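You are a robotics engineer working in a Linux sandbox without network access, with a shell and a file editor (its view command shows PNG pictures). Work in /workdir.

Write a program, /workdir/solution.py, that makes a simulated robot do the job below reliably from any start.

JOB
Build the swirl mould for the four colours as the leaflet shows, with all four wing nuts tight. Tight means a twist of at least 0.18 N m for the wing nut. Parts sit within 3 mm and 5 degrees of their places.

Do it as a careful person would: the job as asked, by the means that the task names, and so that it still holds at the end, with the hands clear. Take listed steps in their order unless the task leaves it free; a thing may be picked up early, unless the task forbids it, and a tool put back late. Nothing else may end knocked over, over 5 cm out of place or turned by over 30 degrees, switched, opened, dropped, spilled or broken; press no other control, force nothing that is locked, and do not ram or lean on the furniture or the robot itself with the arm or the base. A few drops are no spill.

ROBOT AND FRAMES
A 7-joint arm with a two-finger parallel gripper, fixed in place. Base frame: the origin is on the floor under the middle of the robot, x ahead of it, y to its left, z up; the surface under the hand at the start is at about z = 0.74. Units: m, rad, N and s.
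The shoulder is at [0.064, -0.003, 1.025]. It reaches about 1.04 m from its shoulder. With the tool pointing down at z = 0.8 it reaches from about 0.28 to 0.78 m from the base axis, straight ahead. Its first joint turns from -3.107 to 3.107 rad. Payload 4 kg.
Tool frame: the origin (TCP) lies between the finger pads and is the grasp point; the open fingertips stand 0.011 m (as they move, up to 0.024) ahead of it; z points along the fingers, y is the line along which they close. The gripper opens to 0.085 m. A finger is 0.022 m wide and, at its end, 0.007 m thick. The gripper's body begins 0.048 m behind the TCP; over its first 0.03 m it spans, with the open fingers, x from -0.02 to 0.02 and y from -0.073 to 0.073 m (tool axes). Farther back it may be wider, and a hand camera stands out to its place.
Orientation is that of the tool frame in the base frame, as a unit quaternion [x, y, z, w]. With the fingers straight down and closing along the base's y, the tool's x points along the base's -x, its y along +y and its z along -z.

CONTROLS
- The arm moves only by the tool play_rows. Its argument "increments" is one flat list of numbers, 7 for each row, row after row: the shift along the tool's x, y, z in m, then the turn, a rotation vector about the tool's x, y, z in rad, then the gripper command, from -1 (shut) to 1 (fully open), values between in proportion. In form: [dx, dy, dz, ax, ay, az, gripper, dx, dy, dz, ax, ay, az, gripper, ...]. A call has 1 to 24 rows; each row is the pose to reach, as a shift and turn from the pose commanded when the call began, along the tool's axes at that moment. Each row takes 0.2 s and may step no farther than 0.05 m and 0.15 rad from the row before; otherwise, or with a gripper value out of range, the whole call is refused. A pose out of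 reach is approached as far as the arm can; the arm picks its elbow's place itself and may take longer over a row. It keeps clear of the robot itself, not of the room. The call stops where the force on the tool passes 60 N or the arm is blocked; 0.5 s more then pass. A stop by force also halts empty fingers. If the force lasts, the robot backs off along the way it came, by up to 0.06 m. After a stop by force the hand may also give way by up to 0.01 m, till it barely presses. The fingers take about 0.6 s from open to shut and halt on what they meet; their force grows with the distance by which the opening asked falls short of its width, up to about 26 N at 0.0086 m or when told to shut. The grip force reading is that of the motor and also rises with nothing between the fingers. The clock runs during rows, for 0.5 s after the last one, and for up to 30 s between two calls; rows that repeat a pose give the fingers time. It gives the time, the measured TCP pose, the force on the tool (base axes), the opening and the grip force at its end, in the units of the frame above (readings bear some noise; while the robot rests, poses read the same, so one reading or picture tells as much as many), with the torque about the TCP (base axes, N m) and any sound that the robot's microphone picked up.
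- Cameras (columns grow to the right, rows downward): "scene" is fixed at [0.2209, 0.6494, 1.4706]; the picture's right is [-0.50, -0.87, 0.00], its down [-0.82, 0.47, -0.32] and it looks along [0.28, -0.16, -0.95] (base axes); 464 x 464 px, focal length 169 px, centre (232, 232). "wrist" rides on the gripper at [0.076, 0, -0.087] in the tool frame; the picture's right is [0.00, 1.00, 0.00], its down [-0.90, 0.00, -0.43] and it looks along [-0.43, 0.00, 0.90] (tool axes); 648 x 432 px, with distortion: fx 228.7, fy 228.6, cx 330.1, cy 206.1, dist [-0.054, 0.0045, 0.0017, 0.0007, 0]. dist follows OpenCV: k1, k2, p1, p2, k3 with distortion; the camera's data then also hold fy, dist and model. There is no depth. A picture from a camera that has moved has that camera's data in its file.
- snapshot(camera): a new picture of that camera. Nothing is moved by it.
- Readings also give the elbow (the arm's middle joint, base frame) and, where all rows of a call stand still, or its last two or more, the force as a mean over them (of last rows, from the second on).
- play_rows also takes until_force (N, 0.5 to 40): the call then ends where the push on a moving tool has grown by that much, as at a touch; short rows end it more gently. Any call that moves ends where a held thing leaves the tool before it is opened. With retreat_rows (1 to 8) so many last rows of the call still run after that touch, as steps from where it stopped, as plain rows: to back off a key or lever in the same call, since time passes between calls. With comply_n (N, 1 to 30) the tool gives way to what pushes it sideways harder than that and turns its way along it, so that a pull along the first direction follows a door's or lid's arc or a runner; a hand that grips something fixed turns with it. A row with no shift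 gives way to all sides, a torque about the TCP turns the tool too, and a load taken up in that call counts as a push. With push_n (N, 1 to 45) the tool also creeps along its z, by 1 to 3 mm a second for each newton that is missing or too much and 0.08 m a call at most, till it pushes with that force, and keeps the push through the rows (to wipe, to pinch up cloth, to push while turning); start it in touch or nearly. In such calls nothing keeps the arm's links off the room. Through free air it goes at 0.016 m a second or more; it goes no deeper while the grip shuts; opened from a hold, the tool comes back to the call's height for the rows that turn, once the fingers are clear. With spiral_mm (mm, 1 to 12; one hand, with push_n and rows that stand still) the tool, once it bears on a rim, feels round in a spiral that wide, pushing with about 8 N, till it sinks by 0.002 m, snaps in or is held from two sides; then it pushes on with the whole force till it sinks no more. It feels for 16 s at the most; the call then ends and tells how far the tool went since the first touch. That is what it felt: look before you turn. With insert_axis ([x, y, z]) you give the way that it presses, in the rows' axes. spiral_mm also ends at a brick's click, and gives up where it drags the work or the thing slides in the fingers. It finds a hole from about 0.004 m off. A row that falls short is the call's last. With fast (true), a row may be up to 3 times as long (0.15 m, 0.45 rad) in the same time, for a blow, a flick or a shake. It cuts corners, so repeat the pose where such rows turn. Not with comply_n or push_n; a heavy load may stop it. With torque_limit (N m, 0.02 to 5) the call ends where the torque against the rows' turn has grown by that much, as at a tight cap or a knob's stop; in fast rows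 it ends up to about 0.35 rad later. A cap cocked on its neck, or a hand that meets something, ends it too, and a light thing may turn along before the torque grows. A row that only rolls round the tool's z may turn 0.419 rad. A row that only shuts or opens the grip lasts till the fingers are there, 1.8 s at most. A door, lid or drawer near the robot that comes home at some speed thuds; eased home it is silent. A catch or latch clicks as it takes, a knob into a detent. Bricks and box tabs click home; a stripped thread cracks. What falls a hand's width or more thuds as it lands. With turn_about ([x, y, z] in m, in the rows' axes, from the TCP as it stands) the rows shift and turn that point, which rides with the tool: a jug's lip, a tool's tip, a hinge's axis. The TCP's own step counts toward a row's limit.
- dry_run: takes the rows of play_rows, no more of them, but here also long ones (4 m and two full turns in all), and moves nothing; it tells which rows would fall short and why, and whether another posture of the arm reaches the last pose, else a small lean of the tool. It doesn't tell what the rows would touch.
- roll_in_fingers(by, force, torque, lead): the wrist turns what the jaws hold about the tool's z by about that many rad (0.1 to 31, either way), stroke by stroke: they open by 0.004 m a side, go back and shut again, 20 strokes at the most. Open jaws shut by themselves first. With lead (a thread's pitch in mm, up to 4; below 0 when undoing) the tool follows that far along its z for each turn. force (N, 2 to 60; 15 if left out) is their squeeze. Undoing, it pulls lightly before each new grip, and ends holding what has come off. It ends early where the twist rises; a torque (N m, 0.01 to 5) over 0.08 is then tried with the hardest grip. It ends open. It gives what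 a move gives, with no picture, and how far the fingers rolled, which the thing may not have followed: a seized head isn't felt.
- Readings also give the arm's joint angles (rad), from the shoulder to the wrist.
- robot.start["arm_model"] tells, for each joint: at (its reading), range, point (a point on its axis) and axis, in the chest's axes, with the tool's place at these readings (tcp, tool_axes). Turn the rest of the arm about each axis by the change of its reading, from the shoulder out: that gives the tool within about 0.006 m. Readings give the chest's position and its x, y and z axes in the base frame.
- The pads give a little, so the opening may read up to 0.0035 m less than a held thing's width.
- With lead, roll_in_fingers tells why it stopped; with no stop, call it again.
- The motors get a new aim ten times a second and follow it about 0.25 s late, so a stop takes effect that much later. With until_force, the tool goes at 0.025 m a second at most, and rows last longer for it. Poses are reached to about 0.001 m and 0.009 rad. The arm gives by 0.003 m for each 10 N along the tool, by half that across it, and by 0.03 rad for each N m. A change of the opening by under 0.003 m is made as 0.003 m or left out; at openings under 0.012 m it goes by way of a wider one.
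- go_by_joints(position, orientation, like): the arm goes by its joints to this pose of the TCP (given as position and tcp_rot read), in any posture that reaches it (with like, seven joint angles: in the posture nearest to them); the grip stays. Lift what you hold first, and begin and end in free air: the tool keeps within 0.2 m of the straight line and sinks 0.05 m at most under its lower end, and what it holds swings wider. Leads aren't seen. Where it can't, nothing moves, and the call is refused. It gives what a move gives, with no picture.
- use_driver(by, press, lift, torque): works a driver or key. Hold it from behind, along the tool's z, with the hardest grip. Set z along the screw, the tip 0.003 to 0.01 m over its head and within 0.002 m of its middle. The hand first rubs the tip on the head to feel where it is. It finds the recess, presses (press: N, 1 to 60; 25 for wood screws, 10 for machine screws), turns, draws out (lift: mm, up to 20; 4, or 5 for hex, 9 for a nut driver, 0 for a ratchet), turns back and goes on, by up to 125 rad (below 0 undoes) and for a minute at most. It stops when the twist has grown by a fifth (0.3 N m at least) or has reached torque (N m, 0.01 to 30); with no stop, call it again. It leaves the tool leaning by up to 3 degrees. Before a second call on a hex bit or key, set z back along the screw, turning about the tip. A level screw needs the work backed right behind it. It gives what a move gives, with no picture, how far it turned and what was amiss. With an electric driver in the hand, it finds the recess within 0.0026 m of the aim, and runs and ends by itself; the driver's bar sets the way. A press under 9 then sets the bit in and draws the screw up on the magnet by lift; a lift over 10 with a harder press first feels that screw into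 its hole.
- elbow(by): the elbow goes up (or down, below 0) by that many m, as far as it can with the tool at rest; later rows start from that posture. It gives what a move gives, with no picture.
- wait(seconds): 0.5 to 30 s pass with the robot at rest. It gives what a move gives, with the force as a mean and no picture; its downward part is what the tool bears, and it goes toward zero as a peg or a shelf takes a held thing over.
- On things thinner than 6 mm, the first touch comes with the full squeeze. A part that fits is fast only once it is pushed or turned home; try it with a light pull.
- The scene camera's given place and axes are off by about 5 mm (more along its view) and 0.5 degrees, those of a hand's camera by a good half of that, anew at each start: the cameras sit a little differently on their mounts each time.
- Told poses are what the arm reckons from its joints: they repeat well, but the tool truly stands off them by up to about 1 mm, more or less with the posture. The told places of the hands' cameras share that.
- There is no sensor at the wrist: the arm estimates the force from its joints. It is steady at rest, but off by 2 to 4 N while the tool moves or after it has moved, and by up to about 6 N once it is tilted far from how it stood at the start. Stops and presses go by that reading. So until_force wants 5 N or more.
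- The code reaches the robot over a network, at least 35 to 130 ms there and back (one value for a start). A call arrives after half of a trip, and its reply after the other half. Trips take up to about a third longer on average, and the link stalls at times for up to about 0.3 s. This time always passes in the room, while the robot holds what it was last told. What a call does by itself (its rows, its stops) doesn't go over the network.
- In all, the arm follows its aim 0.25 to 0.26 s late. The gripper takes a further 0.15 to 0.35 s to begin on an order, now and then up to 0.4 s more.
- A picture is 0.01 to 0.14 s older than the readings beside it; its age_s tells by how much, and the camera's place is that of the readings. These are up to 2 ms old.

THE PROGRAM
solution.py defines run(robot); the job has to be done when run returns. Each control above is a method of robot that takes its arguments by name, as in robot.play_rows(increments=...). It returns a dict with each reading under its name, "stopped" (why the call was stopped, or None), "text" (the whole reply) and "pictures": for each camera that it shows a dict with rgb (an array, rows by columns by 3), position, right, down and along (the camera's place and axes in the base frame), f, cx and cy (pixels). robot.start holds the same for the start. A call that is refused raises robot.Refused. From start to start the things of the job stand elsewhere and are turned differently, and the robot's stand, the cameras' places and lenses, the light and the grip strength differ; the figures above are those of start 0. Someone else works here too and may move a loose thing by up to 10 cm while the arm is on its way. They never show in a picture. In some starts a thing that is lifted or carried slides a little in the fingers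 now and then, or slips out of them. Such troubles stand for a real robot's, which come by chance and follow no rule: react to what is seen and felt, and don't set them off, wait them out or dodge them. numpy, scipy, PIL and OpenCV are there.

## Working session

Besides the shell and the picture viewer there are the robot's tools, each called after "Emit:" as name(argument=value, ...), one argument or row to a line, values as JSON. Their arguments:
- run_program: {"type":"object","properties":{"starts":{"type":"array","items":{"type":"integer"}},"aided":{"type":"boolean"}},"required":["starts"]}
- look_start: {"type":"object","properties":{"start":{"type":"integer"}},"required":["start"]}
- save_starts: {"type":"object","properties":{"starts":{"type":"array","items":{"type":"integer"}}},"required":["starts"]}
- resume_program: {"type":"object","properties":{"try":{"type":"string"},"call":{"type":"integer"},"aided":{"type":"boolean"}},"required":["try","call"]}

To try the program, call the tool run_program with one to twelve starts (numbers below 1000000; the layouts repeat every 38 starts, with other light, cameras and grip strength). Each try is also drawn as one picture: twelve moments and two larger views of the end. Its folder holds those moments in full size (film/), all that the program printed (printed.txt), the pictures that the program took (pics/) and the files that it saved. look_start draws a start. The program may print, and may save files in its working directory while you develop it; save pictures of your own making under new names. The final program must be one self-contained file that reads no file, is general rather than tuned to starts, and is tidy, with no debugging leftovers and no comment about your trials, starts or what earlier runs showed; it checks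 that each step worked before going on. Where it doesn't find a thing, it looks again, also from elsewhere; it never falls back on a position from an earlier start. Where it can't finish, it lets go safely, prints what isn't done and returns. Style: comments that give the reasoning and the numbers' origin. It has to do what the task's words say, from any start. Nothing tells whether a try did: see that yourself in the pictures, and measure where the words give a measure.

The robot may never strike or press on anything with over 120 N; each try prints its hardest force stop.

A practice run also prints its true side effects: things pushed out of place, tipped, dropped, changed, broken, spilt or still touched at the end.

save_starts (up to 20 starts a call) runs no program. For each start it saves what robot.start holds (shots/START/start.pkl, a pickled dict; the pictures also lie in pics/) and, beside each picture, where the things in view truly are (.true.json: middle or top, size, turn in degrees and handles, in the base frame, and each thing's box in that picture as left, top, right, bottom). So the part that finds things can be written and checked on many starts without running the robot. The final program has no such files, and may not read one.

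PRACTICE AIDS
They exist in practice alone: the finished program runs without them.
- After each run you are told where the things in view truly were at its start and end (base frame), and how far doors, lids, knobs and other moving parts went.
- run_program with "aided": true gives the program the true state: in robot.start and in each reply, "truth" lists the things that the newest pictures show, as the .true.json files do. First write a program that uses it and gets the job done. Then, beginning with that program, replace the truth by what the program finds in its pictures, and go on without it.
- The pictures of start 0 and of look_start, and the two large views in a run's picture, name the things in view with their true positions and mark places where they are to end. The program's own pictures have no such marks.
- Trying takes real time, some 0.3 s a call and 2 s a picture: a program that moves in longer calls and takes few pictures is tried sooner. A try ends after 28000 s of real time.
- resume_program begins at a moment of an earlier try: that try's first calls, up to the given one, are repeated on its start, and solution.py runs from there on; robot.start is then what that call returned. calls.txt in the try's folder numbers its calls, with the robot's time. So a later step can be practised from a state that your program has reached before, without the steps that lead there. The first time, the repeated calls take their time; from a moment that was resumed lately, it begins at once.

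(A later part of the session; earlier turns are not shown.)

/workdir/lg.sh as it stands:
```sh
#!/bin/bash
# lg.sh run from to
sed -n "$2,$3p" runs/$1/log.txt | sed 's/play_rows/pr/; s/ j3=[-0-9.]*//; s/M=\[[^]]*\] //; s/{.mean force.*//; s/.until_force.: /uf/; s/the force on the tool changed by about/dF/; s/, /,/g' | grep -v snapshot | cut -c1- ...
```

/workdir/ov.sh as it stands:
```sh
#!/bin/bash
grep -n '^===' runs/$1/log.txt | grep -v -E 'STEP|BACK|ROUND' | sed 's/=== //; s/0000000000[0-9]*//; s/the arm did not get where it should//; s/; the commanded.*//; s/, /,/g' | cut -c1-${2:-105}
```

Emit:
run_program(
  starts=[107,125,111,77,87,93],
  aided=true,
)

```text
start 107: the program ran to its end; ended at 1991 s after 1010 calls; force stops 0; side effects: none; picture: runs/032_start107/film.png
truly, at the start (base frame, m): mould base middle [0.52, 0.395, 0.796], turned 64.0 degrees; brass pin middle [0.261, 0.397, 0.798], turned -44.0 degrees; brass pin middle [0.302, 0.441, 0.798], turned -44.0 degrees; long mould wall middle [0.132, 0.668, 0.78], turned 82.0 degrees; long mould wall middle [0.25, 0.567, 0.783], turned 46.0 degrees; slotted mould end middle [0.245, 0.468, 0.783], turned 46.0 degrees; slotted mould end middle [0.348, 0.576, 0.783], turned 46.0 degrees; divider middle [0.746, 0.105, 0.796], turned 46.0 degrees; divider middle [0.774, 0.079, 0.796], turned -134.0 degrees; divider middle [0.801, 0.052, 0.796], turned 46.0 degrees; spacer comb middle [0.439, 0.563, 0.762], turned -154.0 degrees; clamp bar middle [0.708, 0.24, 0.76], turned -44.0 degrees; clamp bar middle [0.754, 0.195, 0.76], turned -44.0 degrees; wing nut middle [0.678, 0.328, 0.747], turned 146.0 degrees; wing nut middle [0.694, 0.093, 0.755], turned 36.0 degrees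; wing nut middle [0.525, 0.111, 0.747], turned -71.0 degrees
truly, at the end (base frame, m): mould base middle [0.477, 0.351, 0.796], turned 63.0 degrees; brass pin middle [0.43, 0.375, 0.798], turned -85.0 degrees; brass pin middle [0.523, 0.328, 0.798], turned 78.0 degrees; long mould wall middle [0.523, 0.328, 0.795], turned 63.0 degrees; long mould wall middle [0.43, 0.375, 0.795], turned -117.0 degrees; slotted mould end middle [0.527, 0.45, 0.795], turned 153.0 degrees; slotted mould end middle [0.429, 0.252, 0.795], turned -26.0 degrees; divider middle [0.496, 0.342, 0.808], turned 64.0 degrees; divider middle [0.477, 0.351, 0.808], turned -116.0 degrees; divider middle [0.459, 0.36, 0.808], turned 64.0 degrees; spacer comb middle [0.477, 0.352, 0.828], turned -27.0 degrees; clamp bar middle [0.421, 0.238, 0.834], turned -117.0 degrees; clamp bar middle [0.534, 0.463, 0.834], turned -117.0 degrees; wing nut middle [0.58, 0.441, 0.848], turned 166.0 degrees; wing nut middle [0.487, 0.487, 0.848], turned 29.0 degrees; wing nut middle [0.467, 0.216, 0.848], turned -177.0 degrees
Setback: the divider is not where it was.
Setback: the nut is not where it was.
Setback: the nut does not turn down.
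The mould is built and its four nuts are tight.

start 125: the program ran to its end; ended at 744 s after 465 calls; force stops 0; side effects: none; picture: runs/032_start125/film.png
truly, at the start (base frame, m): mould base middle [0.555, 0.466, 0.796], turned -44.0 degrees; brass pin middle [0.23, 0.418, 0.798], turned -46.0 degrees; brass pin middle [0.273, 0.46, 0.798], turned -46.0 degrees; long mould wall middle [0.155, 0.713, 0.75], turned 44.0 degrees; long mould wall middle [0.225, 0.587, 0.783], turned 44.0 degrees; slotted mould end middle [0.217, 0.489, 0.783], turned 44.0 degrees; slotted mould end middle [0.324, 0.593, 0.783], turned 44.0 degrees; divider middle [0.705, 0.131, 0.796], turned 48.0 degrees; divider middle [0.734, 0.106, 0.796], turned -132.0 degrees; divider middle [0.762, 0.081, 0.796], turned 48.0 degrees; spacer comb middle [0.352, 0.384, 0.754], turned -85.0 degrees; clamp bar middle [0.66, 0.265, 0.76], turned -42.0 degrees; clamp bar middle [0.709, 0.222, 0.76], turned -42.0 degrees; wing nut middle [0.426, 0.253, 0.747], turned -146.0 degrees; wing nut middle [0.664, 0.132, 0.755], turned -145.0 degrees; wing nut middle [0.41, 0.172, 0.747], turned -52.0 degrees
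truly, at the end (base frame, m): mould base middle [0.505, 0.415, 0.796], turned -44.0 degrees; brass pin middle [0.23, 0.418, 0.798], turned -46.0 degrees; long mould wall middle [0.166, 0.536, 0.783], turned 177.0 degrees; long mould wall middle [0.468, 0.377, 0.795], turned -44.0 degrees; slotted mould end middle [0.217, 0.482, 0.783], turned 44.0 degrees; slotted mould end middle [0.324, 0.593, 0.783], turned 44.0 degrees; divider middle [0.705, 0.131, 0.796], turned 48.0 degrees; divider middle [0.734, 0.106, 0.796], turned -132.0 degrees; divider middle [0.762, 0.081, 0.796], turned 48.0 degrees; spacer comb middle [0.333, 0.371, 0.754], turned 120.0 degrees; clamp bar middle [0.66, 0.265, 0.76], turned -42.0 degrees; clamp bar middle [0.709, 0.222, 0.76], turned -42.0 degrees; wing nut middle [0.41, 0.172, 0.747], turned -52.0 degrees; mould wall board middle [0.246, 0.566, 0.756], turned -46.0 degrees
Setback: the wall does not go in.
Setback: the wall has moved in the fingers.
Setback: the wall has moved in the fingers.
Setback: the wall had to be put down.
Setback: the wall has moved in the fingers.
Setback: the wall has moved in the fingers.
Setback: the wall has moved in the fingers.
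Not done: 1 wall(s) to put in, 2 pin(s) to put in, 2 end(s) to put in, 3 divider(s) to put in, 1 comb(s) to put in, 2 bar(s) to put in, 4 nut(s) to put in.

start 111: the program ran to its end; ended at 1662 s after 842 calls; force stops 0; side effects: none; picture: runs/032_start111/film.png
truly, at the start (base frame, m): mould base middle [0.47, 0.38, 0.796], turned 22.0 degrees; brass pin middle [0.179, 0.415, 0.798], turned -49.0 degrees; brass pin middle [0.224, 0.455, 0.798], turned -49.0 degrees; long mould wall middle [0.079, 0.658, 0.781], turned -169.0 degrees; long mould wall middle [0.184, 0.585, 0.783], turned 41.0 degrees; slotted mould end middle [0.17, 0.487, 0.783], turned 41.0 degrees; slotted mould end middle [0.283, 0.585, 0.783], turned 41.0 degrees; divider middle [0.642, 0.13, 0.796], turned 45.0 degrees; divider middle [0.669, 0.103, 0.796], turned -135.0 degrees; divider middle [0.696, 0.076, 0.796], turned 45.0 degrees; spacer comb middle [0.346, 0.488, 0.751], turned 36.0 degrees; clamp bar middle [0.605, 0.266, 0.76], turned -45.0 degrees; clamp bar middle [0.651, 0.22, 0.76], turned -45.0 degrees; wing nut middle [0.456, 0.094, 0.749], turned 142.0 degrees; wing nut middle [0.571, 0.153, 0.755], turned -160.0 degrees; wing nut middle [0.346, 0.225, 0.747], turned 27.0 degrees
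truly, at the end (base frame, m): mould base middle [0.457, 0.362, 0.796], turned 21.0 degrees; brass pin middle [0.476, 0.314, 0.798], turned 171.0 degrees; brass pin middle [0.439, 0.411, 0.798], turned 77.0 degrees; long mould wall middle [0.439, 0.411, 0.795], turned -159.0 degrees; long mould wall middle [0.476, 0.314, 0.795], turned 21.0 degrees; slotted mould end middle [0.561, 0.402, 0.795], turned 111.0 degrees; slotted mould end middle [0.355, 0.324, 0.795], turned -69.0 degrees; divider middle [0.451, 0.383, 0.808], turned -159.0 degrees; divider middle [0.466, 0.343, 0.808], turned -159.0 degrees; divider middle [0.458, 0.363, 0.808], turned 21.0 degrees; spacer comb middle [0.457, 0.363, 0.828], turned 111.0 degrees; clamp bar middle [0.575, 0.407, 0.834], turned -160.0 degrees; clamp bar middle [0.34, 0.318, 0.834], turned -159.0 degrees; wing nut middle [0.358, 0.269, 0.848], turned 179.0 degrees; wing nut middle [0.557, 0.455, 0.848], turned 43.0 degrees; wing nut middle [0.321, 0.367, 0.848], turned 14.0 degrees
Setback: the arm did not get where it should (stopped in row 4: the held thing left the tool; the commanded pose is now the measured one).
The mould is built and its four nuts are tight.

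start 77: the program ran to its end; ended at 1864 s after 900 calls; force stops 0; side effects: none; picture: runs/032_start77/film.png
truly, at the start (base frame, m): mould base middle [0.504, 0.521, 0.796], turned -40.0 degrees; brass pin middle [0.191, 0.493, 0.798], turned -44.0 degrees; brass pin middle [0.233, 0.536, 0.798], turned -44.0 degrees; long mould wall middle [0.07, 0.76, 0.78], turned -93.0 degrees; long mould wall middle [0.182, 0.662, 0.783], turned 46.0 degrees; slotted mould end middle [0.176, 0.563, 0.783], turned 46.0 degrees; slotted mould end middle [0.281, 0.67, 0.783], turned 46.0 degrees; divider middle [0.642, 0.201, 0.796], turned 45.0 degrees; divider middle [0.669, 0.174, 0.796], turned -135.0 degrees; divider middle [0.696, 0.147, 0.796], turned 45.0 degrees; spacer comb middle [0.32, 0.625, 0.762], turned 46.0 degrees; clamp bar middle [0.605, 0.336, 0.76], turned -45.0 degrees; clamp bar middle [0.651, 0.29, 0.76], turned -45.0 degrees; wing nut middle [0.393, 0.229, 0.747], turned 34.0 degrees; wing nut middle [0.586, 0.221, 0.755], turned 174.0 degrees; wing nut middle [0.351, 0.492, 0.747], turned 133.0 degrees
truly, at the end (base frame, m): mould base middle [0.455, 0.469, 0.796], turned -40.0 degrees; brass pin middle [0.489, 0.508, 0.798], turned -75.0 degrees; brass pin middle [0.421, 0.429, 0.798], turned 94.0 degrees; long mould wall middle [0.489, 0.508, 0.795], turned 139.0 degrees; long mould wall middle [0.421, 0.429, 0.795], turned -40.0 degrees; slotted mould end middle [0.372, 0.541, 0.795], turned -130.0 degrees; slotted mould end middle [0.539, 0.398, 0.795], turned 49.0 degrees; divider middle [0.469, 0.486, 0.808], turned 139.0 degrees; divider middle [0.455, 0.47, 0.808], turned -41.0 degrees; divider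 middle [0.442, 0.454, 0.808], turned 139.0 degrees; spacer comb middle [0.455, 0.469, 0.828], turned 50.0 degrees; clamp bar middle [0.359, 0.55, 0.834], turned -40.0 degrees; clamp bar middle [0.551, 0.388, 0.834], turned -41.0 degrees; wing nut middle [0.325, 0.511, 0.848], turned -160.0 degrees; wing nut middle [0.392, 0.59, 0.848], turned 60.0 degrees; wing nut middle [0.517, 0.348, 0.848], turned 133.0 degrees
Setback: the arm did not get where it should (stopped in row 6: the held thing left the tool; the commanded pose is now the measured one).
The mould is built and its four nuts are tight.

start 87: the program ran to its end; ended at 1690 s after 809 calls; force stops 0; side effects: none; picture: runs/032_start87/film.png
truly, at the start (base frame, m): mould base middle [0.555, 0.466, 0.796], turned -44.0 degrees; brass pin middle [0.23, 0.418, 0.798], turned -46.0 degrees; brass pin middle [0.273, 0.46, 0.798], turned -46.0 degrees; long mould wall middle [0.155, 0.713, 0.75], turned 44.0 degrees; long mould wall middle [0.225, 0.587, 0.783], turned 44.0 degrees; slotted mould end middle [0.217, 0.489, 0.783], turned 44.0 degrees; slotted mould end middle [0.324, 0.593, 0.783], turned 44.0 degrees; divider middle [0.705, 0.131, 0.796], turned 48.0 degrees; divider middle [0.734, 0.106, 0.796], turned -132.0 degrees; divider middle [0.762, 0.081, 0.796], turned 48.0 degrees; spacer comb middle [0.352, 0.384, 0.754], turned -85.0 degrees; clamp bar middle [0.66, 0.265, 0.76], turned -42.0 degrees; clamp bar middle [0.709, 0.222, 0.76], turned -42.0 degrees; wing nut middle [0.426, 0.253, 0.747], turned -146.0 degrees; wing nut middle [0.664, 0.132, 0.755], turned -145.0 degrees; wing nut middle [0.41, 0.172, 0.747], turned -52.0 degrees
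truly, at the end (base frame, m): mould base middle [0.502, 0.413, 0.796], turned -44.0 degrees; brass pin middle [0.538, 0.451, 0.798], turned 104.0 degrees; long mould wall middle [0.537, 0.451, 0.795], turned -44.0 degrees; long mould wall middle [0.466, 0.376, 0.795], turned -44.0 degrees; slotted mould end middle [0.422, 0.49, 0.795], turned -133.0 degrees; slotted mould end middle [0.582, 0.338, 0.795], turned 47.0 degrees; divider middle [0.488, 0.399, 0.808], turned -43.0 degrees; divider middle [0.517, 0.429, 0.808], turned -43.0 degrees; divider middle [0.503, 0.413, 0.808], turned 137.0 degrees; spacer comb middle [0.502, 0.414, 0.828], turned -133.0 degrees; clamp bar middle [0.411, 0.5, 0.834], turned -44.0 degrees; clamp bar middle [0.594, 0.327, 0.834], turned -44.0 degrees; wing nut middle [0.629, 0.364, 0.848], turned 163.0 degrees; wing nut middle [0.447, 0.538, 0.848], turned 47.0 degrees; wing nut middle [0.375, 0.463, 0.848], turned 128.0 degrees; mould wall board middle [0.246, 0.566, 0.756], turned -46.0 degrees
The mould is built and its four nuts are tight.

start 93: the program ran to its end; ended at 1587 s after 791 calls; force stops 0; side effects: none; picture: runs/032_start93/film.png
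truly, at the start (base frame, m): mould base middle [0.551, 0.303, 0.796], turned -179.0 degrees; brass pin middle [0.258, 0.337, 0.798], turned -48.0 degrees; brass pin middle [0.302, 0.377, 0.798], turned -48.0 degrees; long mould wall middle [0.23, 0.57, 0.783], turned -133.0 degrees; long mould wall middle [0.26, 0.506, 0.783], turned 42.0 degrees; slotted mould end middle [0.247, 0.408, 0.783], turned 42.0 degrees; slotted mould end middle [0.359, 0.508, 0.783], turned 42.0 degrees; divider middle [0.748, 0.024, 0.796], turned 45.0 degrees; divider middle [0.775, -0.003, 0.796], turned -135.0 degrees; divider middle [0.802, -0.03, 0.796], turned 45.0 degrees; spacer comb middle [0.395, 0.46, 0.762], turned 42.0 degrees; clamp bar middle [0.711, 0.16, 0.76], turned -45.0 degrees; clamp bar middle [0.757, 0.114, 0.76], turned -45.0 degrees; wing nut middle [0.504, 0.066, 0.747], turned 151.0 degrees; wing nut middle [0.592, -0.047, 0.747], turned -111.0 degrees; wing nut middle [0.454, 0.109, 0.747], turned -97.0 degrees
truly, at the end (base frame, m): mould base middle [0.527, 0.282, 0.796], turned 178.0 degrees; brass pin middle [0.525, 0.23, 0.798], turned 44.0 degrees; brass pin middle [0.529, 0.334, 0.798], turned 159.0 degrees; long mould wall middle [0.529, 0.334, 0.795], turned 178.0 degrees; long mould wall middle [0.525, 0.23, 0.795], turned -2.0 degrees; slotted mould end middle [0.417, 0.288, 0.795], turned -92.0 degrees; slotted mould end middle [0.637, 0.277, 0.795], turned 88.0 degrees; divider middle [0.528, 0.304, 0.808], turned 177.0 degrees; divider middle [0.527, 0.283, 0.808], turned -2.0 degrees; divider middle [0.527, 0.262, 0.808], turned 177.0 degrees; spacer comb middle [0.527, 0.282, 0.828], turned 88.0 degrees; clamp bar middle [0.652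, 0.277, 0.834], turned 178.0 degrees; clamp bar middle [0.401, 0.288, 0.834], turned -3.0 degrees; wing nut middle [0.655, 0.328, 0.848], turned 13.0 degrees; wing nut middle [0.399, 0.235, 0.848], turned 151.0 degrees; wing nut middle [0.403, 0.339, 0.848], turned 0.0 degrees
The mould is built and its four nuts are tight.
```

```bash
cd /workdir; ./ov.sh 032_start125 140; echo; ./ov.sh 032_start87 140 | head -30
```

```text
41:STOCK complete
50:holds comb 100 err=[0.0,-0.3,0.0] tilt 0/0 yaw -85.0/-85.5
51:take comb lean 0 0 w 0.022 open 0.044 0.044 cost 0.0
61:set_down [332.2,370.8,740.0] [0.0,0.0,120.0]
81:holds nut 208 err=[0.3,-0.5,0.3] tilt 90/90 yaw -102.0/77.8
82:take nut lean 40 32 w 0.0346 open 0.0566 0.0566 cost 1.94
94:set_down [512.0,212.4,742.3] [3.4,-25.8,-163.1]
115:holds wall 35 err=[-0.5,-0.1,0.0] tilt 0/180 yaw 44.0/-135.8
116:take wall lean 0 0 w 0.02 open 0.042 0.042 cost 0.0
155:haul [0.075 0.   ]
156:take wall lean 0 0 w 0.02 open 0.042 0.042 cost 0.0
182:holds wall 20 err=[-0.1,-0.6,0.0] tilt 90/90 yaw 44.0/-135.6
183:take wall lean 20 70 w 0.07 open 0.085 0.085 cost 3.54
192:set_down [207.7,616.0,889.0] [46.7,-80.9,46.7]
214:holds wall 75 err=[-0.2,0.3,0.0] tilt 90/90 yaw 44.0/-9.2
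215:take wall lean 50 40 w 0.02 open 0.042 0.042 cost 2.43
534:TROUBLE the wall does not go in
689:TROUBLE the wall has moved in the fingers
727:TROUBLE the wall has moved in the fingers
737:TROUBLE the wall had to be put down
796:STOCK complete
807:into seat wall 1
820:holds wall 90 err=[-0.0,-0.1,0.1] tilt 90/90 yaw -8.0/171.7
821:take wall lean 33 40 w 0.07 open 0.085 0.085 cost 2.79
833:set_down [257.1,709.7,889.0] [35.2,84.9,-35.2]
852:holds wall 98 err=[-0.4,-0.0,0.0] tilt 90/90 yaw 52.0/71.3
853:take wall lean 70 20 w 0.02 open 0.042 0.042 cost 2.44
984:TROUBLE the wall has moved in the fingers
1022:TROUBLE the wall has moved in the fingers
1059:TROUBLE the wall has moved in the fingers

37:STOCK complete
46:holds comb 100 err=[-0.0,-0.4,0.0] tilt 0/0 yaw -85.0/94.6
47:take comb lean 0 0 w 0.022 open 0.044 0.044 cost 0.0
58:set_down [332.2,370.8,740.0] [0.0,0.0,120.0]
77:holds nut 208 err=[0.3,-0.4,0.3] tilt 90/90 yaw -102.0/78.1
78:take nut lean 40 32 w 0.0346 open 0.0566 0.0566 cost 1.94
90:set_down [512.0,212.4,742.3] [3.4,-25.8,-163.1]
111:holds wall 35 err=[-0.4,0.3,0.0] tilt 0/180 yaw 44.0/-135.8
112:take wall lean 0 0 w 0.02 open 0.042 0.042 cost 0.0
150:haul [0.075 0.   ]
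151:take wall lean 0 0 w 0.02 open 0.042 0.042 cost 0.0
179:holds wall 20 err=[-0.3,-0.8,0.0] tilt 90/90 yaw 44.0/44.4
180:take wall lean 20 70 w 0.07 open 0.085 0.085 cost 3.54
189:set_down [172.7,555.4,889.0] [-46.7,80.9,46.7]
211:holds wall 75 err=[-0.7,0.1,0.0] tilt 90/90 yaw 44.0/68.0
212:take wall lean 50 40 w 0.02 open 0.042 0.042 cost 2.43
263:holds pin 120 err=[0.2,-1.6,0.0] tilt 0/180 yaw -46.0/69.2
264:take pin lean 0 0 w 0.01 open 0.032 0.032 cost 0.0
318:holds pin 120 err=[0.2,-1.1,0.0] tilt 0/180 yaw -46.0/60.8
319:take pin lean 0 0 w 0.01 open 0.032 0.032 cost 0.02
375:holds end 32 err=[-0.1,-0.1,0.0] tilt 0/0 yaw 44.0/44.3
376:take end lean 0 0 w 0.012 open 0.034 0.034 cost 0.0
431:holds end 45 err=[-0.7,-0.4,0.0] tilt 0/180 yaw 44.0/-135.9
432:take end lean 10 10 w 0.012 open 0.034 0.034 cost 0.24
490:holds divider 87 err=[-0.3,0.3,0.0] tilt 0/0 yaw -132.0/-131.5
491:take divider lean 0 0 w 0.038 open 0.06 0.06 cost 0.0
546:holds divider 62 err=[0.2,0.8,0.0] tilt 0/0 yaw 48.0/48.6
547:take divider lean 10 10 w 0.038 open 0.06 0.06 cost 0.06
600:holds divider 68 err=[-0.1,0.3,0.0] tilt 0/0 yaw 48.0/48.5
601:take divider lean 20 20 w 0.038 open 0.06 0.06 cost 0.3
```

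```bash
cd /workdir; ./ov.sh 032_start107 120 | grep -v 'nut s='; cat dev/data.py dev/show.py
```

```text
39:STOCK complete
51:holds wall 15 err=[0.3,-1.9,0.4] tilt 3/3 yaw 82.0/81.8
52:take wall lean 8 10 w 0.02 open 0.042 0.042 cost 0.06
90:haul [0.065 0.   ]
91:take wall lean 0 0 w 0.02 open 0.042 0.042 cost 0.0
116:holds wall 35 err=[-0.5,-2.1,0.0] tilt 0/0 yaw 46.0/46.4
117:take wall lean 20 20 w 0.02 open 0.042 0.042 cost 0.36
231:holds pin 120 err=[-0.6,-2.5,0.0] tilt 0/0 yaw -44.0/-121.1
232:take pin lean 0 0 w 0.01 open 0.032 0.032 cost 0.0
287:holds pin 120 err=[-0.7,-2.1,0.0] tilt 0/0 yaw -44.0/105.8
288:take pin lean 0 0 w 0.01 open 0.032 0.032 cost 0.0
342:holds end 32 err=[-0.1,-0.9,0.0] tilt 0/180 yaw 46.0/-133.6
343:take end lean 0 0 w 0.012 open 0.034 0.034 cost 0.0
423:holds end 46 err=[-0.5,-2.4,0.0] tilt 0/180 yaw 46.0/-133.7
424:take end lean 0 0 w 0.012 open 0.034 0.034 cost 0.0
550:holds divider 91 err=[-4.7,-0.0,0.2] tilt 0/7 yaw -134.0/-134.2
551:take divider lean 3 10 w 0.038 open 0.06 0.06 cost 0.06
604:holds divider 85 err=[-5.8,3.9,-1.4] tilt 0/17 yaw 46.0/45.8
605:take divider lean 23 40 w 0.038 open 0.06 0.06 cost 0.8
612:TROUBLE the divider is not where it was
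645:STOCK complete
654:holds divider 69 err=[-0.9,-0.3,0.0] tilt 0/0 yaw 46.0/45.8
655:take divider lean 20 20 w 0.038 open 0.06 0.06 cost 0.33
709:holds divider 75 err=[-10.4,-5.2,-3.7] tilt 0/7 yaw 46.0/45.8
710:take divider lean 33 40 w 0.038 open 0.06 0.06 cost 0.82
765:holds comb 118 err=[-1.3,-1.1,0.0] tilt 0/0 yaw -154.0/26.3
766:take comb lean 0 0 w 0.022 open 0.044 0.044 cost 0.0
823:holds bar 290 err=[-1.7,-0.5,0.0] tilt 0/0 yaw -44.0/45.8
824:take bar lean 0 0 w 0.03 open 0.052 0.052 cost 0.04
874:holds bar 304 err=[-1.4,-0.8,0.0] tilt 0/0 yaw -44.0/-134.2
875:take bar lean 10 10 w 0.03 open 0.052 0.052 cost 0.29
924:holds nut 88 err=[-1.9,0.3,0.3] tilt 90/90 yaw 36.0/36.2
925:take nut lean 10 80 w 0.0346 open 0.0566 0.0566 cost 2.45
1058:holds nut 126 err=[-1.8,-1.4,0.3] tilt 90/90 yaw 146.0/-33.7
1059:take nut lean 0 90 w 0.0346 open 0.0566 0.0566 cost 2.44
1191:holds nut 62 err=[-0.7,-1.2,0.2] tilt 102/100 yaw -70.0/110.9
1192:take nut lean 17 0 w 0.0103 open 0.0323 0.0323 cost 1.43
1203:set_down [559.9,214.2,747.3] [0.0,-127.3,127.3]
1221:holds nut 62 err=[-1.9,0.0,0.5] tilt 90/89 yaw 2.0/-177.2
1222:take nut lean 19 70 w 0.0346 open 0.0566 0.0566 cost 2.5
1368:TROUBLE the nut is not where it was
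1408:STOCK complete
1420:holds nut 0 err=[-2.6,-0.0,-0.3] tilt 128/128 yaw 42.0/42.0
1421:holds nut 0 err=[-2.6,-0.0,-0.3] tilt 128/128 yaw 42.0/42.0
1422:shove nut [844.6,47.6,775.9] [-158.9,-61.8,-28.0] [-42. -39.   0.]
1438:holds nut 24 err=[-2.2,0.7,0.3] tilt 90/94 yaw 42.0/42.4
1439:take nut lean 21 10 w 0.0103 open 0.0323 0.0323 cost 1.35
1451:set_down [208.9,570.6,755.3] [0.0,-127.3,127.3]
1469:holds nut 224 err=[-0.5,-1.5,0.3] tilt 90/90 yaw 2.0/1.5
1470:take nut lean 40 50 w 0.0346 open 0.0566 0.0566 cost 3.07
1657:TROUBLE the nut does not turn down
1698:STOCK complete
1709:into seat nut 4
import sys,pickle; sys.path.insert(0,'/workdir'); sys.path.insert(0,'/workdir/dev')
from lib import *
import lib
from show import sheet
np.set_printoptions(suppress=True,linewidth=200,precision=3)
KIND={'mould base':BASE,'brass pin':PIN,'long mould wall':WALL,'slotted mould end':END,'divider':DIVIDER,'spacer comb':COMB,'clamp bar':BAR,'wing nut':NUT,'divider board':DIVIDER_BOARD,'mould wall board':WALL_BOARD,'swirl mould leaflet':LEAFLET}
def true_pose(t):
    s=KIND[t['name']]; T=pose(t['centre'],(0,0,t['yaw']*DEG))
    if s is BAR: T=T@turn_z(np.pi/2)
    if s is LEAFLET: return at_height(T,0.74)@shift(0,-0.0965,0.003)@turn_x(55*DEG)
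    if t['tilt']>45: T=T@turn_x(np.pi/2)
    return T@shift(z=-t['size'][2]/2)
def tcp_of(r): return pose(r['position'],Rotation.from_quat(r['tcp_rot']).as_rotvec())
def load(i):
    d=pickle.load(open(f'/workdir/data/s{i}.pkl','rb'))
    M=inv(tcp_of(d['start']))@camera_place(d['start']['pictures']['wrist'])
    pics=[Picture(x['pic'],tcp_of(x['reply']),x['reply']['opening'],M) for x in d['data']]
    th=[(KIND[t['name']],true_pose(t),t) for t in d['truth'] if t['name'] in KIND]
    return pics,th,M,d
def draw(pic,items,others=None,sc=2,col=(255,255,0)):
    im=cv2.resize(pic.rgb,None,fx=sc,fy=sc,interpolation=cv2.INTER_CUBIC).clip(0,255).astype(np.uint8)
    for k,it in enumerate(items):
        s,T=it[:2]
        o=np.vstack([NO_BOXES]+[placed(x[0].boxes,x[1]) for j,x in enumerate(items) if j!=k])
        P,_=seen_edges(s,T,pic,o)
        for u in (pic.project(carry(T,P))+0.5)*sc-0.5: cv2.circle(im,(int(u[0]*16),int(u[1]*16)),12,col,-1,cv2.LINE_AA,4)
    return im
def wire(im,pic,boxes,sc=2,col=(255,0,0)):
    for b in boxes:
        c=corners(b[None])
        for i,j in itertools.combinations(range(8),2):
            if bin(i^j).count('1')==1:
                u=(pic.project(np.linspace(c[i],c[j],6))+0.5)*sc-0.5
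                if pic.inside(u/sc,-100).all(): cv2.polylines(im,[(u*16).astype(np.int32)],False,col,1,cv2.LINE_AA,4)
    return im
def things(i):
    import json
    th={}
    for c in ('scene','wrist'):
        for t in json.load(open(f'/workdir/shots/{i}/pics/000_{c}.true.json'))['things']:
            th[(t['name'],tuple(t['centre']))]=t
    return [(KIND[t['name']],true_pose(t),t) for t in th.values() if t['name'] in KIND]
COL={'base':(150,150,160),'wall':(255,255,255),'pin':(255,200,0),'end':(255,100,160),'divider':(0,200,200),'comb':(120,90,60),'bar':(200,200,255),'nut':(255,60,60),'leaflet':(200,200,120)}
def topview(items,extra=(),sc=500,x0=-0.25,y0=-0.55,n=1.5):
    im=np.zeros((int(n*sc),int(n*sc),3),np.uint8)
    px=lambda P:(np.c_[(y0+n-P[:,1])*sc,(x0+n-P[:,0])*sc]*16).astype(np.int32)
    cv2.circle(im,tuple(int(v) for v in px(SHOULDER[None])[0]),int(0.70*sc*16),(0,90,0),1,cv2.LINE_AA,4)
    for boxes,col in [(placed(it[0].boxes,it[1]),COL.get(it[0].name,(70,90,130))) for it in items]+list(extra):
        for b in boxes: cv2.polylines(im,[cv2.convexHull(px(corners(b[None])))],True,col,1,cv2.LINE_AA,4)
    return im
def table_from_scene(st):
    sc=st['pictures']['scene']
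    p=Picture(sc,np.eye(4),0.085,camera_place(sc))
    xs=np.arange(-0.8,1.5,0.005); X,Y=np.meshgrid(xs,xs)
    px=p.project(np.dstack([X,Y,0*X+TABLE])); o=sample(p.rgb,px)*p.inside(px)[...,None]
    l=np.log(o+4); a=l[...,0]-l[...,1]; b=l[...,1]-l[...,2]
    m=((a>0.08)&(a<0.6)&(b>0.15)&(b<0.75)).astype(np.uint8)
    m=cv2.morphologyEx(m,cv2.MORPH_OPEN,np.ones((5,5)))
    n,lab,stt,c=cv2.connectedComponentsWithStats(cv2.dilate(m,np.ones((9,9))))
    k=1+np.argmax(stt[1:,4])
    pts=np.c_[X[(lab==k)&(m>0)],Y[(lab==k)&(m>0)]].astype(np.float32)
    r=cv2.minAreaRect(pts); ang=round(r[2]%90/45)%2*45*DEG
    u=np.array([np.cos(ang),np.sin(ang)]); v=np.array([-u[1],u[0]])
    far=np.percentile(pts@u,99.8); right=np.percentile(pts@v,0.3)
    return pose((*((far-0.4)*u+(right+0.66)*v),TABLE),(0,0,ang)),np.array([0.4,0.66])
def true_world(i):
    import os
    st=pickle.load(open(f'/workdir/shots/{i}/start.pkl','rb'))
    w=World(table_from_scene(st)[0]); th=things(i)
    if os.path.exists(f'/workdir/data/w{i}.pkl'): w.table,c,_=pickle.load(open(f'/workdir/data/w{i}.pkl','rb')); w.clutter=np.vstack([NO_BOXES]+[placed(box((-12,12),(-12,12),(0,30)),pose(p)) for p in c[::4]])
    if os.path.exists(f'/workdir/data/s{i}.pkl'):
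        for x in load(i)[1]:
            if not any(y[0] is x[0] and np.linalg.norm(np.subtract(x[2]['centre'],y[2]['centre']))<0.004 for y in th): th.append(x)
    w.things=[Thing(s,T) for s,T,t in th]
    def frame(P,Q):
        P=np.array(P)*MM; Q=np.array(Q); a=heading(Q[1]-Q[0])-heading(P[1]-P[0])
        T=turn_z(a); return moved(T,(*(Q.mean(0)[:2]-carry(T,(*P.mean(0),0))[:2]),TABLE))
    side=lambda t:t.pose[:3,3]@w.table[:3,1]; depth=lambda t:t.pose[:3,3]@w.table[:3,0]
    if not w.all_of(WALL_BOARD): w.things.append(Thing(WALL_BOARD,frame([(35,-75),(35,75)],[t.pose[:3,3] for t in sorted(w.all_of(END),key=depth)])))
    if not w.all_of(DIVIDER_BOARD): w.things.append(Thing(DIVIDER_BOARD,frame([(103,0),(27,0)],[t.pose[:3,3] for t in sorted(w.all_of(DIVIDER),key=side)[::2]])))
    if not w.all_of(LEAFLET): w.things.append(Thing(LEAFLET,w.table@shift(0.07,0.05)@turn_z(-np.pi/2)@shift(z=0.003)@turn_x(55*DEG)))
    w.base.seat=np.eye(4)
    return w
SHAPES={s.name:s for s in KIND.values()}; SHAPES['grooves']=WALL.grooves; SHAPES['holders']=CHEEKS
class Run:
    def __init__(s,name):
        import glob
        s.dir=f'/workdir/runs/{name}'; s.files=sorted(glob.glob(s.dir+'/pics/*_wrist.png'),key=lambda f:int(f.split('/')[-1].split('_')[0])); s.meta={}; s.fits=[]; s.states={}; s.truth={}
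        f=open(s.dir+'/fits.pkl','rb')
        try:
            while 1:
                r=pickle.load(f)
                if r[0]=='pic': s.meta[r[1]]=r[2:6]; s.truth[r[1]]=r[6] if len(r)>6 else []
                elif r[0]=='state': s.states[r[1]]=dict(r[3],tag=r[2])
                else:
                    sh=SHAPES[r[2]] if isinstance(r[2],str) else Shape('mould','grey',0)
                    if sh.name=='mould': sh.edges,sh.radii,sh.boxes=[x.astype(float) for x in r[2]]; sh.cores=sh.boxes
                    s.fits.append(dict(k=r[1][0],ks=r[1],shape=sh,T=r[3],others=r[4].astype(float),spread=r[5],axes=r[6],search=r[7],out=r[8],support=r[9]))
        except EOFError: pass
        s.files=s.files[len(s.files)-len(s.meta):]
    def pic(s,k,mount=None):
        import json
        f=s.files[k-1]; d=json.load(open(f[:-3]+'json')); d['rgb']=cv2.imread(f)[:,:,::-1]
        tool,op,M,n=s.meta[k]
        p=Picture(d,tool,op,s.meta[max(s.meta)][2] if mount is None else mount); p.k=k
        return p
    def between(s,a,b): return [k for k,m in s.meta.items() if a<m[3]<=b]
    def world(s,n):
        d=s.states[n]['world']; w=World(d['table']); w.clutter=d.get('clutter',NO_BOXES); w.keep_out=d['keep_out']
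        for n,T,k,tight,cl in d['things']:
            t=Thing(SHAPES[n],T); t.seat=None if k is None else np.eye(4) if k<0 else SEATS[SHAPES[n]][k]; t.tight=tight; t.cleared=cl; w.things.append(t)
        return w
    def show(s,k,sc=2,key='out'):
        p=s.pic(k); im=cv2.resize(p.rgb,None,fx=sc,fy=sc,interpolation=cv2.INTER_CUBIC).clip(0,255).astype(np.uint8)
        for f in s.fits:
            if k in f['ks']: dots(im,p,f['shape'],f[key],f['others'],sc,(0,255,255) if f['shape'].name=='mould' else (255,255,0))
        return im
def dots(im,p,shape,T,others,sc,col):
    P,_=seen_edges(shape,T,p,others)
    for u in (p.project(carry(T,P))+0.5)*sc-0.5: cv2.circle(im,(int(u[0]*16),int(u[1]*16)),14,col,-1,cv2.LINE_AA,4)
    return im
import cv2,numpy as np,os
def sheet(ims,out,cols,sc=1,labels=None):
    """ims: RGB"""
    if os.path.exists(out): os.remove(out)
    ims=[np.clip(i,0,255).astype(np.uint8) for i in ims]; ims=[np.dstack([i]*3) if i.ndim==2 else i[:,:,::-1] for i in ims]
    ims=[cv2.resize(i,None,fx=sc,fy=sc,interpolation=cv2.INTER_AREA if sc<1 else cv2.INTER_CUBIC) for i in ims]
    h=max(i.shape[0] for i in ims); w=max(i.shape[1] for i in ims)
    ims=[np.ascontiguousarray(np.pad(i,((0,h-i.shape[0]),(0,w-i.shape[1]),(0,0)))) for i in ims]
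    for i,l in zip(ims,labels or []): cv2.putText(i,str(l),(4,h-6),0,0.5,(0,255,255),1)
    while len(ims)%cols: ims.append(ims[0]*0)
    cv2.imwrite(out,np.vstack([np.hstack(ims[i:i+cols]) for i in range(0,len(ims),cols)]))
```

```bash
cd /workdir; ./lg.sh 032_start125 192 330 150
```

```text
=== set_down [207.7,616.0,889.0] [46.7,-80.9,46.7]
#136 pr 24  t=290.0 p=[0.2064,0.5762,1.0232] F=[-0.1,-1.1,-1.5] op=0.07 ff=33.2  
#137 pr 3  t=291.2 p=[0.2068,0.5772,0.9308] F=[-0.1,1.1,-1.4] op=0.07 ff=32.8  
#138 elbow 0 {'by': 0.2} t=293.0 p=[0.2062,0.5766,0.9313] F=[-0.5,-0.9,-1.7] op=0.07 ff=32.8  {'out of reach,approached as far as the arm can': 'row 1
   fit wall p39 n=82 s=0.60 d=[-0.0,0.3,-0.0] [-0.0,0.0,0.1]
   fit wall p39 n=82 s=0.60 d=[-0.0,0.3,-0.0] [-0.0,0.0,0.1]
#140 pr 1  t=293.9 p=[0.2069,0.5756,0.9069] F=[-0.2,-0.3,-2.5] op=0.07 ff=32.9  
#141 pr 2 {uf7} t=294.9 p=[0.2065,0.5768,0.8962] F=[-0.1,-0.9,1.0] op=0.07 ff=32.6  
#142 pr 5  t=296.9 p=[0.2062,0.5757,0.8941] F=[-0.3,-1.2,1.9] op=0.0848 ff=0.0  
#143 pr 4  t=298.3 p=[0.2557,0.5478,0.9148] F=[-0.3,-1.4,0.4] op=0.0848 ff=0.0  
=== STEP call 143 t=298.3 built 2
#144 pr 24  t=303.9 p=[0.1856,0.5646,1.0746] F=[0.6,0.1,-1.7] op=0.0848 ff=0.0  
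#145 pr 1  t=304.8 p=[0.1901,0.5863,1.0753] F=[-0.3,1.1,-0.3] op=0.0848 ff=0.2  
#147 pr 13  t=308.0 p=[0.1904,0.5865,1.0746] F=[0.3,-0.2,0.7] op=0.0848 ff=0.0  
#149 pr 13  t=311.3 p=[0.1903,0.5865,1.0754] F=[0.4,0.7,0.1] op=0.0848 ff=0.1  
   fit wall p40 n=428 s=0.79 d=[0.0,-0.0,-0.0] [-0.0,-0.0,0.0]
   fit grooves p40 n=304 s=0.61 d=[0.0,-0.1,0.1] [-0.0,-0.0,0.1]
   fit grooves p40 n=210 s=0.02 d=[0.0,-0.0,-0.0] [-0.0,0.0,-0.0]
=== holds wall 75 err=[-0.2,0.3,0.0] tilt 90/90 yaw 44.0/-9.2
=== take wall lean 50 40 w 0.02 open 0.042 0.042 cost 2.43
#151 elbow 0 {'by': 0.2} t=313.5 p=[0.1907,0.5862,1.0751] F=[0.1,0.3,-1.1] op=0.0848 ff=0.1  {'out of reach,approached as far as the arm can': 'row 1'
#152 pr 24  t=319.6 p=[0.2509,0.5607,1.0888] F=[0.4,-1.2,-0.7] op=0.0424 ff=0.0  
#153 pr 22  t=324.8 p=[0.1533,0.5236,0.933] F=[-0.6,0.0,-0.8] op=0.0424 ff=0.1  
   fit wall p43 n=102 s=0.72 d=[-0.0,0.1,0.1] [0.1,0.1,0.1]
#155 pr 1  t=325.8 p=[0.1645,0.5403,0.9167] F=[0.6,-0.5,-1.4] op=0.0424 ff=0.1  
#156 pr 6 {uf7} t=327.8 p=[0.1772,0.5629,0.8944] F=[1.6,-0.1,-0.7] op=0.0424 ff=0.1  
#157 pr 5  t=330.0 p=[0.1769,0.563,0.8946] F=[1.2,-0.5,-0.3] op=0.02 ff=32.7  
#158 pr 4  t=332.1 p=[0.1787,0.5641,0.9299] F=[0.1,0.2,-4.4] op=0.02 ff=32.9  
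#159 pr 24  t=338.4 p=[0.4186,0.5772,1.0353] F=[1.5,-0.9,-4.3] op=0.02 ff=32.4  
#160 pr 24  t=343.8 p=[0.5356,0.4531,0.9364] F=[-0.1,0.7,-4.3] op=0.02 ff=32.6  
#161 pr 1  t=344.6 p=[0.5351,0.4534,0.9356] F=[0.8,1.1,-3.2] op=0.02 ff=32.3  
#162 elbow 0 {'by': 0.2} t=345.8 p=[0.5351,0.4533,0.9356] F=[0.4,0.6,-4.0] op=0.02 ff=32.8  {'out of reach,approached as far as the arm can': 'row 1'}
   fit wall p44 n=84 s=0.62 d=[-0.1,-0.1,0.4] [0.1,0.2,-0.1]
   fit wall p44 n=84 s=0.63 d=[-0.8,-0.1,1.1] [0.1,0.8,-0.2]
   fit mould p44 n=144 s=0.78 d=[-1.2,0.1,-0.0] [-0.0,0.0,0.0]
   fit mould p44 n=144 s=0.79 d=[-1.3,0.1,0.0] [-0.0,0.0,0.0]
#164 pr 1  t=346.9 p=[0.5357,0.4552,0.9206] F=[1.3,0.1,-3.7] op=0.02 ff=32.6  
   fit wall p45 n=84 s=0.62 d=[-0.2,-0.1,0.4] [0.1,0.2,-0.1]
   fit wall p45 n=84 s=0.63 d=[-0.7,-0.1,1.1] [0.1,0.9,-0.2]
   fit mould p45 n=154 s=0.77 d=[0.2,0.1,-0.0] [-0.0,0.0,0.0]
   fit mould p45 n=154 s=0.77 d=[0.2,0.1,0.0] [-0.0,-0.0,0.0]
#166 pr 3 {uf7} t=348.2 p=[0.5353,0.4559,0.9071] F=[-0.1,0.6,1.3] op=0.02 ff=32.8  
   fit wall p46 n=84 s=0.52 d=[-0.3,-0.0,0.5] [0.1,0.2,-0.0]
   fit wall p46 n=84 s=0.62 d=[-1.7,-0.0,1.4] [0.0,1.8,-0.2]
#168 pr 2  t=349.3 p=[0.5355,0.4547,0.9168] F=[-0.2,0.7,-4.0] op=0.02 ff=32.8  
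   fit wall p47 n=84 s=0.63 d=[-0.0,0.0,0.0] [-0.0,0.1,0.1]
   fit wall p47 n=84 s=0.63 d=[-0.6,0.0,-0.3] [-0.0,0.7,0.1]
   fit mould p47 n=155 s=0.77 d=[0.1,-0.2,0.0] [-0.0,-0.0,-0.0]
   fit mould p47 n=155 s=0.78 d=[0.1,-0.2,0.0] [-0.0,-0.0,-0.0]
#170 pr 1  t=350.2 p=[0.536,0.4546,0.9191] F=[0.3,1.1,-3.8] op=0.02 ff=32.7  
   fit wall p48 n=84 s=0.63 d=[-0.1,0.0,0.0] [-0.0,0.1,0.1]
   fit wall p48 n=84 s=0.62 d=[-0.7,0.0,-0.3] [-0.0,0.7,0.1]
   fit mould p48 n=156 s=0.76 d=[0.2,0.2,-0.0] [-0.0,-0.0,-0.0]
   fit mould p48 n=156 s=0.76 d=[0.2,0.2,-0.0] [-0.0,-0.0,-0.0]
#172 pr 3 {uf7} t=351.6 p=[0.5354,0.4551,0.9064] F=[-0.6,0.7,0.6] op=0.02 ff=32.4  
   fit wall p49 n=84 s=0.60 d=[-0.0,0.0,0.1] [-0.0,0.1,0.2]
   fit wall p49 n=84 s=0.62 d=[-1.7,0.0,-0.4] [-0.0,2.3,0.1]
#174 pr 15 {uf7} t=354.4 p=[0.5356,0.4547,0.864] F=[-1.5,0.3,-1.2] op=0.02 ff=32.7 stopped in row 9: the force on the tool changed by as much as was a
#175 pr 8 {uf7} t=355.8 p=[0.5359,0.4551,0.864] F=[-1.6,2.4,-3.0] op=0.02 ff=32.7 stopped in row 3: the force on the tool changed by as much as was as
#176 pr 8 {uf7} t=357.0 p=[0.5357,0.4548,0.8641] F=[-0.3,2.3,-3.7] op=0.02 ff=33.0 stopped in row 3: the force on the tool changed by as much as was a
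   fit wall p50 n=84 s=0.11 d=[0.0,0.1,0.1] [-0.1,0.0,-0.1]
   fit wall p50 n=84 s=0.23 d=[-3.3,0.1,2.8] [0.2,4.1,1.5]
   fit wall p50 n=0 s=0.00 d=[0.0,-0.0,-0.0] [-0.0,-0.0,-0.0]
   fit wall p50 n=0 s=0.00 d=[0.0,0.0,-0.0] [-0.0,0.0,-0.0]
   fit wall p50 n=9 s=0.11 d=[-3.6,-0.0,0.3] [-0.0,0.1,-0.0]
   fit wall p50 n=37 s=0.22 d=[-1.1,0.0,-5.6] [0.0,-2.0,-0.1]
   fit wall p50 n=54 s=0.19 d=[-1.3,0.0,5.3] [-0.1,4.4,0.2]
   fit wall p50 n=77 s=0.08 d=[-6.3,-0.0,-1.3] [-0.0,4.7,-0.0]
   fit wall p50 n=93 s=0.15 d=[-6.6,0.0,-1.1] [-0.0,3.0,0.0]
   fit wall p50 n=92 s=0.16 d=[-4.8,0.0,0.9] [-0.0,1.6,0.1]
   fit wall p50 n=91 s=0.10 d=[-3.3,-0.1,-1.6] [0.0,4.0,-0.2]
   fit wall p50 n=88 s=0.12 d=[-1.0,-0.1,-0.2] [0.1,1.6,-0.1]
   fit wall p50 n=87 s=0.11 d=[-0.4,-0.0,2.5] [0.0,1.0,-0.0]
   fit wall p50 n=83 s=0.12 d=[0.0,0.0,3.6] [-0.0,0.7,0.1]
   fit wall p50 n=82 s=0.16 d=[0.0,0.0,7.9] [-0.0,1.0,0.1]
   fit wall p50 n=80 s=0.09 d=[-1.5,-0.0,5.0] [0.0,4.3,0.0]
   fit wall p50 n=85 s=0.20 d=[-5.9,-0.1,4.9] [-0.2,8.7,-0.7]
   fit wall p50 n=84 s=0.36 d=[-7.8,0.2,2.0] [0.1,11.9,1.1]
   fit wall p50 n=84 s=0.56 d=[-12.2,0.0,1.8] [-0.0,15.5,0.2]
   fit wall p50 n=76 s=0.61 d=[-8.4,0.1,0.6] [-0.1,10.0,0.3]
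   fit wall p50 n=65 s=0.65 d=[-4.2,0.0,-0.4] [-0.0,4.9,0.2]
   fit wall p50 n=62 s=0.63 d=[0.2,0.0,-0.8] [-0.0,-0.3,0.2]
   fit wall p50 n=60 s=0.65 d=[4.7,0.0,-0.8] [-0.0,-5.4,0.1]
   fit wall p50 n=61 s=0.62 d=[9.5,0.0,-0.7] [0.0,-10.1,0.0]
   fit wall p50 n=61 s=0.41 d=[7.8,0.0,-1.2] [0.1,-8.5,-0.6]
   fit wall p50 n=64 s=0.08 d=[2.0,-0.1,0.4] [0.1,-3.8,-0.1]
   fit wall p50 n=70 s=0.13 d=[6.6,-0.1,2.3] [0.2,-9.6,-0.2]
   fit wall p50 n=77 s=0.10 d=[2.7,0.0,3.1] [0.1,-6.5,-0.3]
   fit wall p50 n=71 s=0.15 d=[8.6,0.1,5.4] [0.0,-13.2,0.1]
   fit wall p50 n=50 s=0.18 d=[6.4,0.0,-0.2] [0.0,-2.5,-0.0]
   fit wall p50 n=40 s=0.12 d=[-2.2,0.0,-1.8] [0.0,1.1,0.2]
   fit wall p50 n=0 s=0.00 d=[-0.0,0.0,-0.0] [0.0,0.0,-0.0]
   fit wall p50 n=0 s=0.00 d=[0.0,-0.0,0.0] [-0.0,-0.0,0.0]
#178 pr 5  t=358.8 p=[0.536,0.4546,0.9189] F=[-0.7,-0.5,-4.0] op=0.02 ff=32.8  
   fit wall p51 n=62 s=0.66 d=[0.1,0.0,0.0] [-0.0,-0.0,0.0]
   fit wall p51 n=62 s=0.65 d=[0.5,0.0,0.3] [-0.0,-0.4,0.0]
   fit mould p51 n=156 s=0.76 d=[-0.6,0.1,-0.0] [-0.0,0.0,0.1]
   fit mould p51 n=156 s=0.76 d=[-0.6,0.1,-0.0] [-0.0,0.0,0.1]
#180 pr 4  t=360.5 p=[0.5399,0.4502,0.9245] F=[-0.5,0.3,-3.7] op=0.02 ff=33.1  
   fit wall p52 n=62 s=0.66 d=[0.1,0.0,-0.0] [-0.0,-0.1,0.0]
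   fit wall p52 n=62 s=0.68 d=[0.7,0.0,0.5] [-0.0,-0.7,0.1]
   fit mould p52 n=176 s=0.72 d=[0.5,-0.3,-0.0] [-0.0,0.0,-0.1]
   fit mould p52 n=176 s=0.73 d=[0.5,-0.3,-0.1] [-0.0,0.0,-0.1]
#182 pr 1  t=361.4 p=[0.5402,0.4496,0.9239] F=[0.8,0.0,-4.1] op=0.02 ff=32.9  
   fit wall p53 n=62 s=0.66 d=[-0.0,0.0,-0.1] [-0.0,-0.1,0.1]
   fit wall p53 n=62 s=0.66 d=[0.2,0.0,0.2] [-0.0,-0.4,0.1]
   fit mould p53 n=177 s=0.69 d=[0.0,0.0,-0.1] [-0.0,0.0,0.0]
   fit mould p53 n=177 s=0.70 d=[0.1,0.0,-0.1] [-0.0,0.0,0.0]
#184 pr 3 {uf7} t=362.7 p=[0.54,0.4499,0.9099] F=[-0.4,2.1,-0.5] op=0.02 ff=32.1  
   fit wall p54 n=62 s=0.55 d=[-0.2,0.1,0.3] [-0.1,0.2,0.2]
   fit wall p54 n=62 s=0.61 d=[-1.3,0.0,1.1] [-0.1,1.6,0.0]
#186 pr 2  t=363.8 p=[0.5399,0.4493,0.9211] F=[0.6,0.0,-4.4] op=0.02 ff=32.8  
   fit wall p55 n=60 s=0.70 d=[-0.0,0.0,0.0] [-0.0,0.1,0.1]
   fit wall p55 n=60 s=0.70 d=[-0.3,0.0,-0.3] [-0.0,0.4,0.1]
   fit mould p55 n=177 s=0.72 d=[-0.2,0.2,-0.1] [-0.0,0.0,0.0]
   fit mould p55 n=177 s=0.72 d=[-0.2,0.2,-0.1] [-0.0,0.0,0.0]
#188 pr 1  t=364.7 p=[0.5422,0.4506,0.9236] F=[0.0,1.8,-5.0] op=0.02 ff=33.1  
   fit wall p56 n=60 s=0.67 d=[-0.1,0.0,0.0] [-0.0,0.0,0.0]
   fit wall p56 n=60 s=0.67 d=[-0.1,0.0,-0.2] [-0.0,0.3,0.0]
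   fit mould p56 n=179 s=0.70 d=[0.4,-0.6,-0.0] [-0.0,0.0,-0.1]
   fit mould p56 n=179 s=0.69 d=[0.6,-0.6,-0.1] [-0.0,0.0,-0.1]
```

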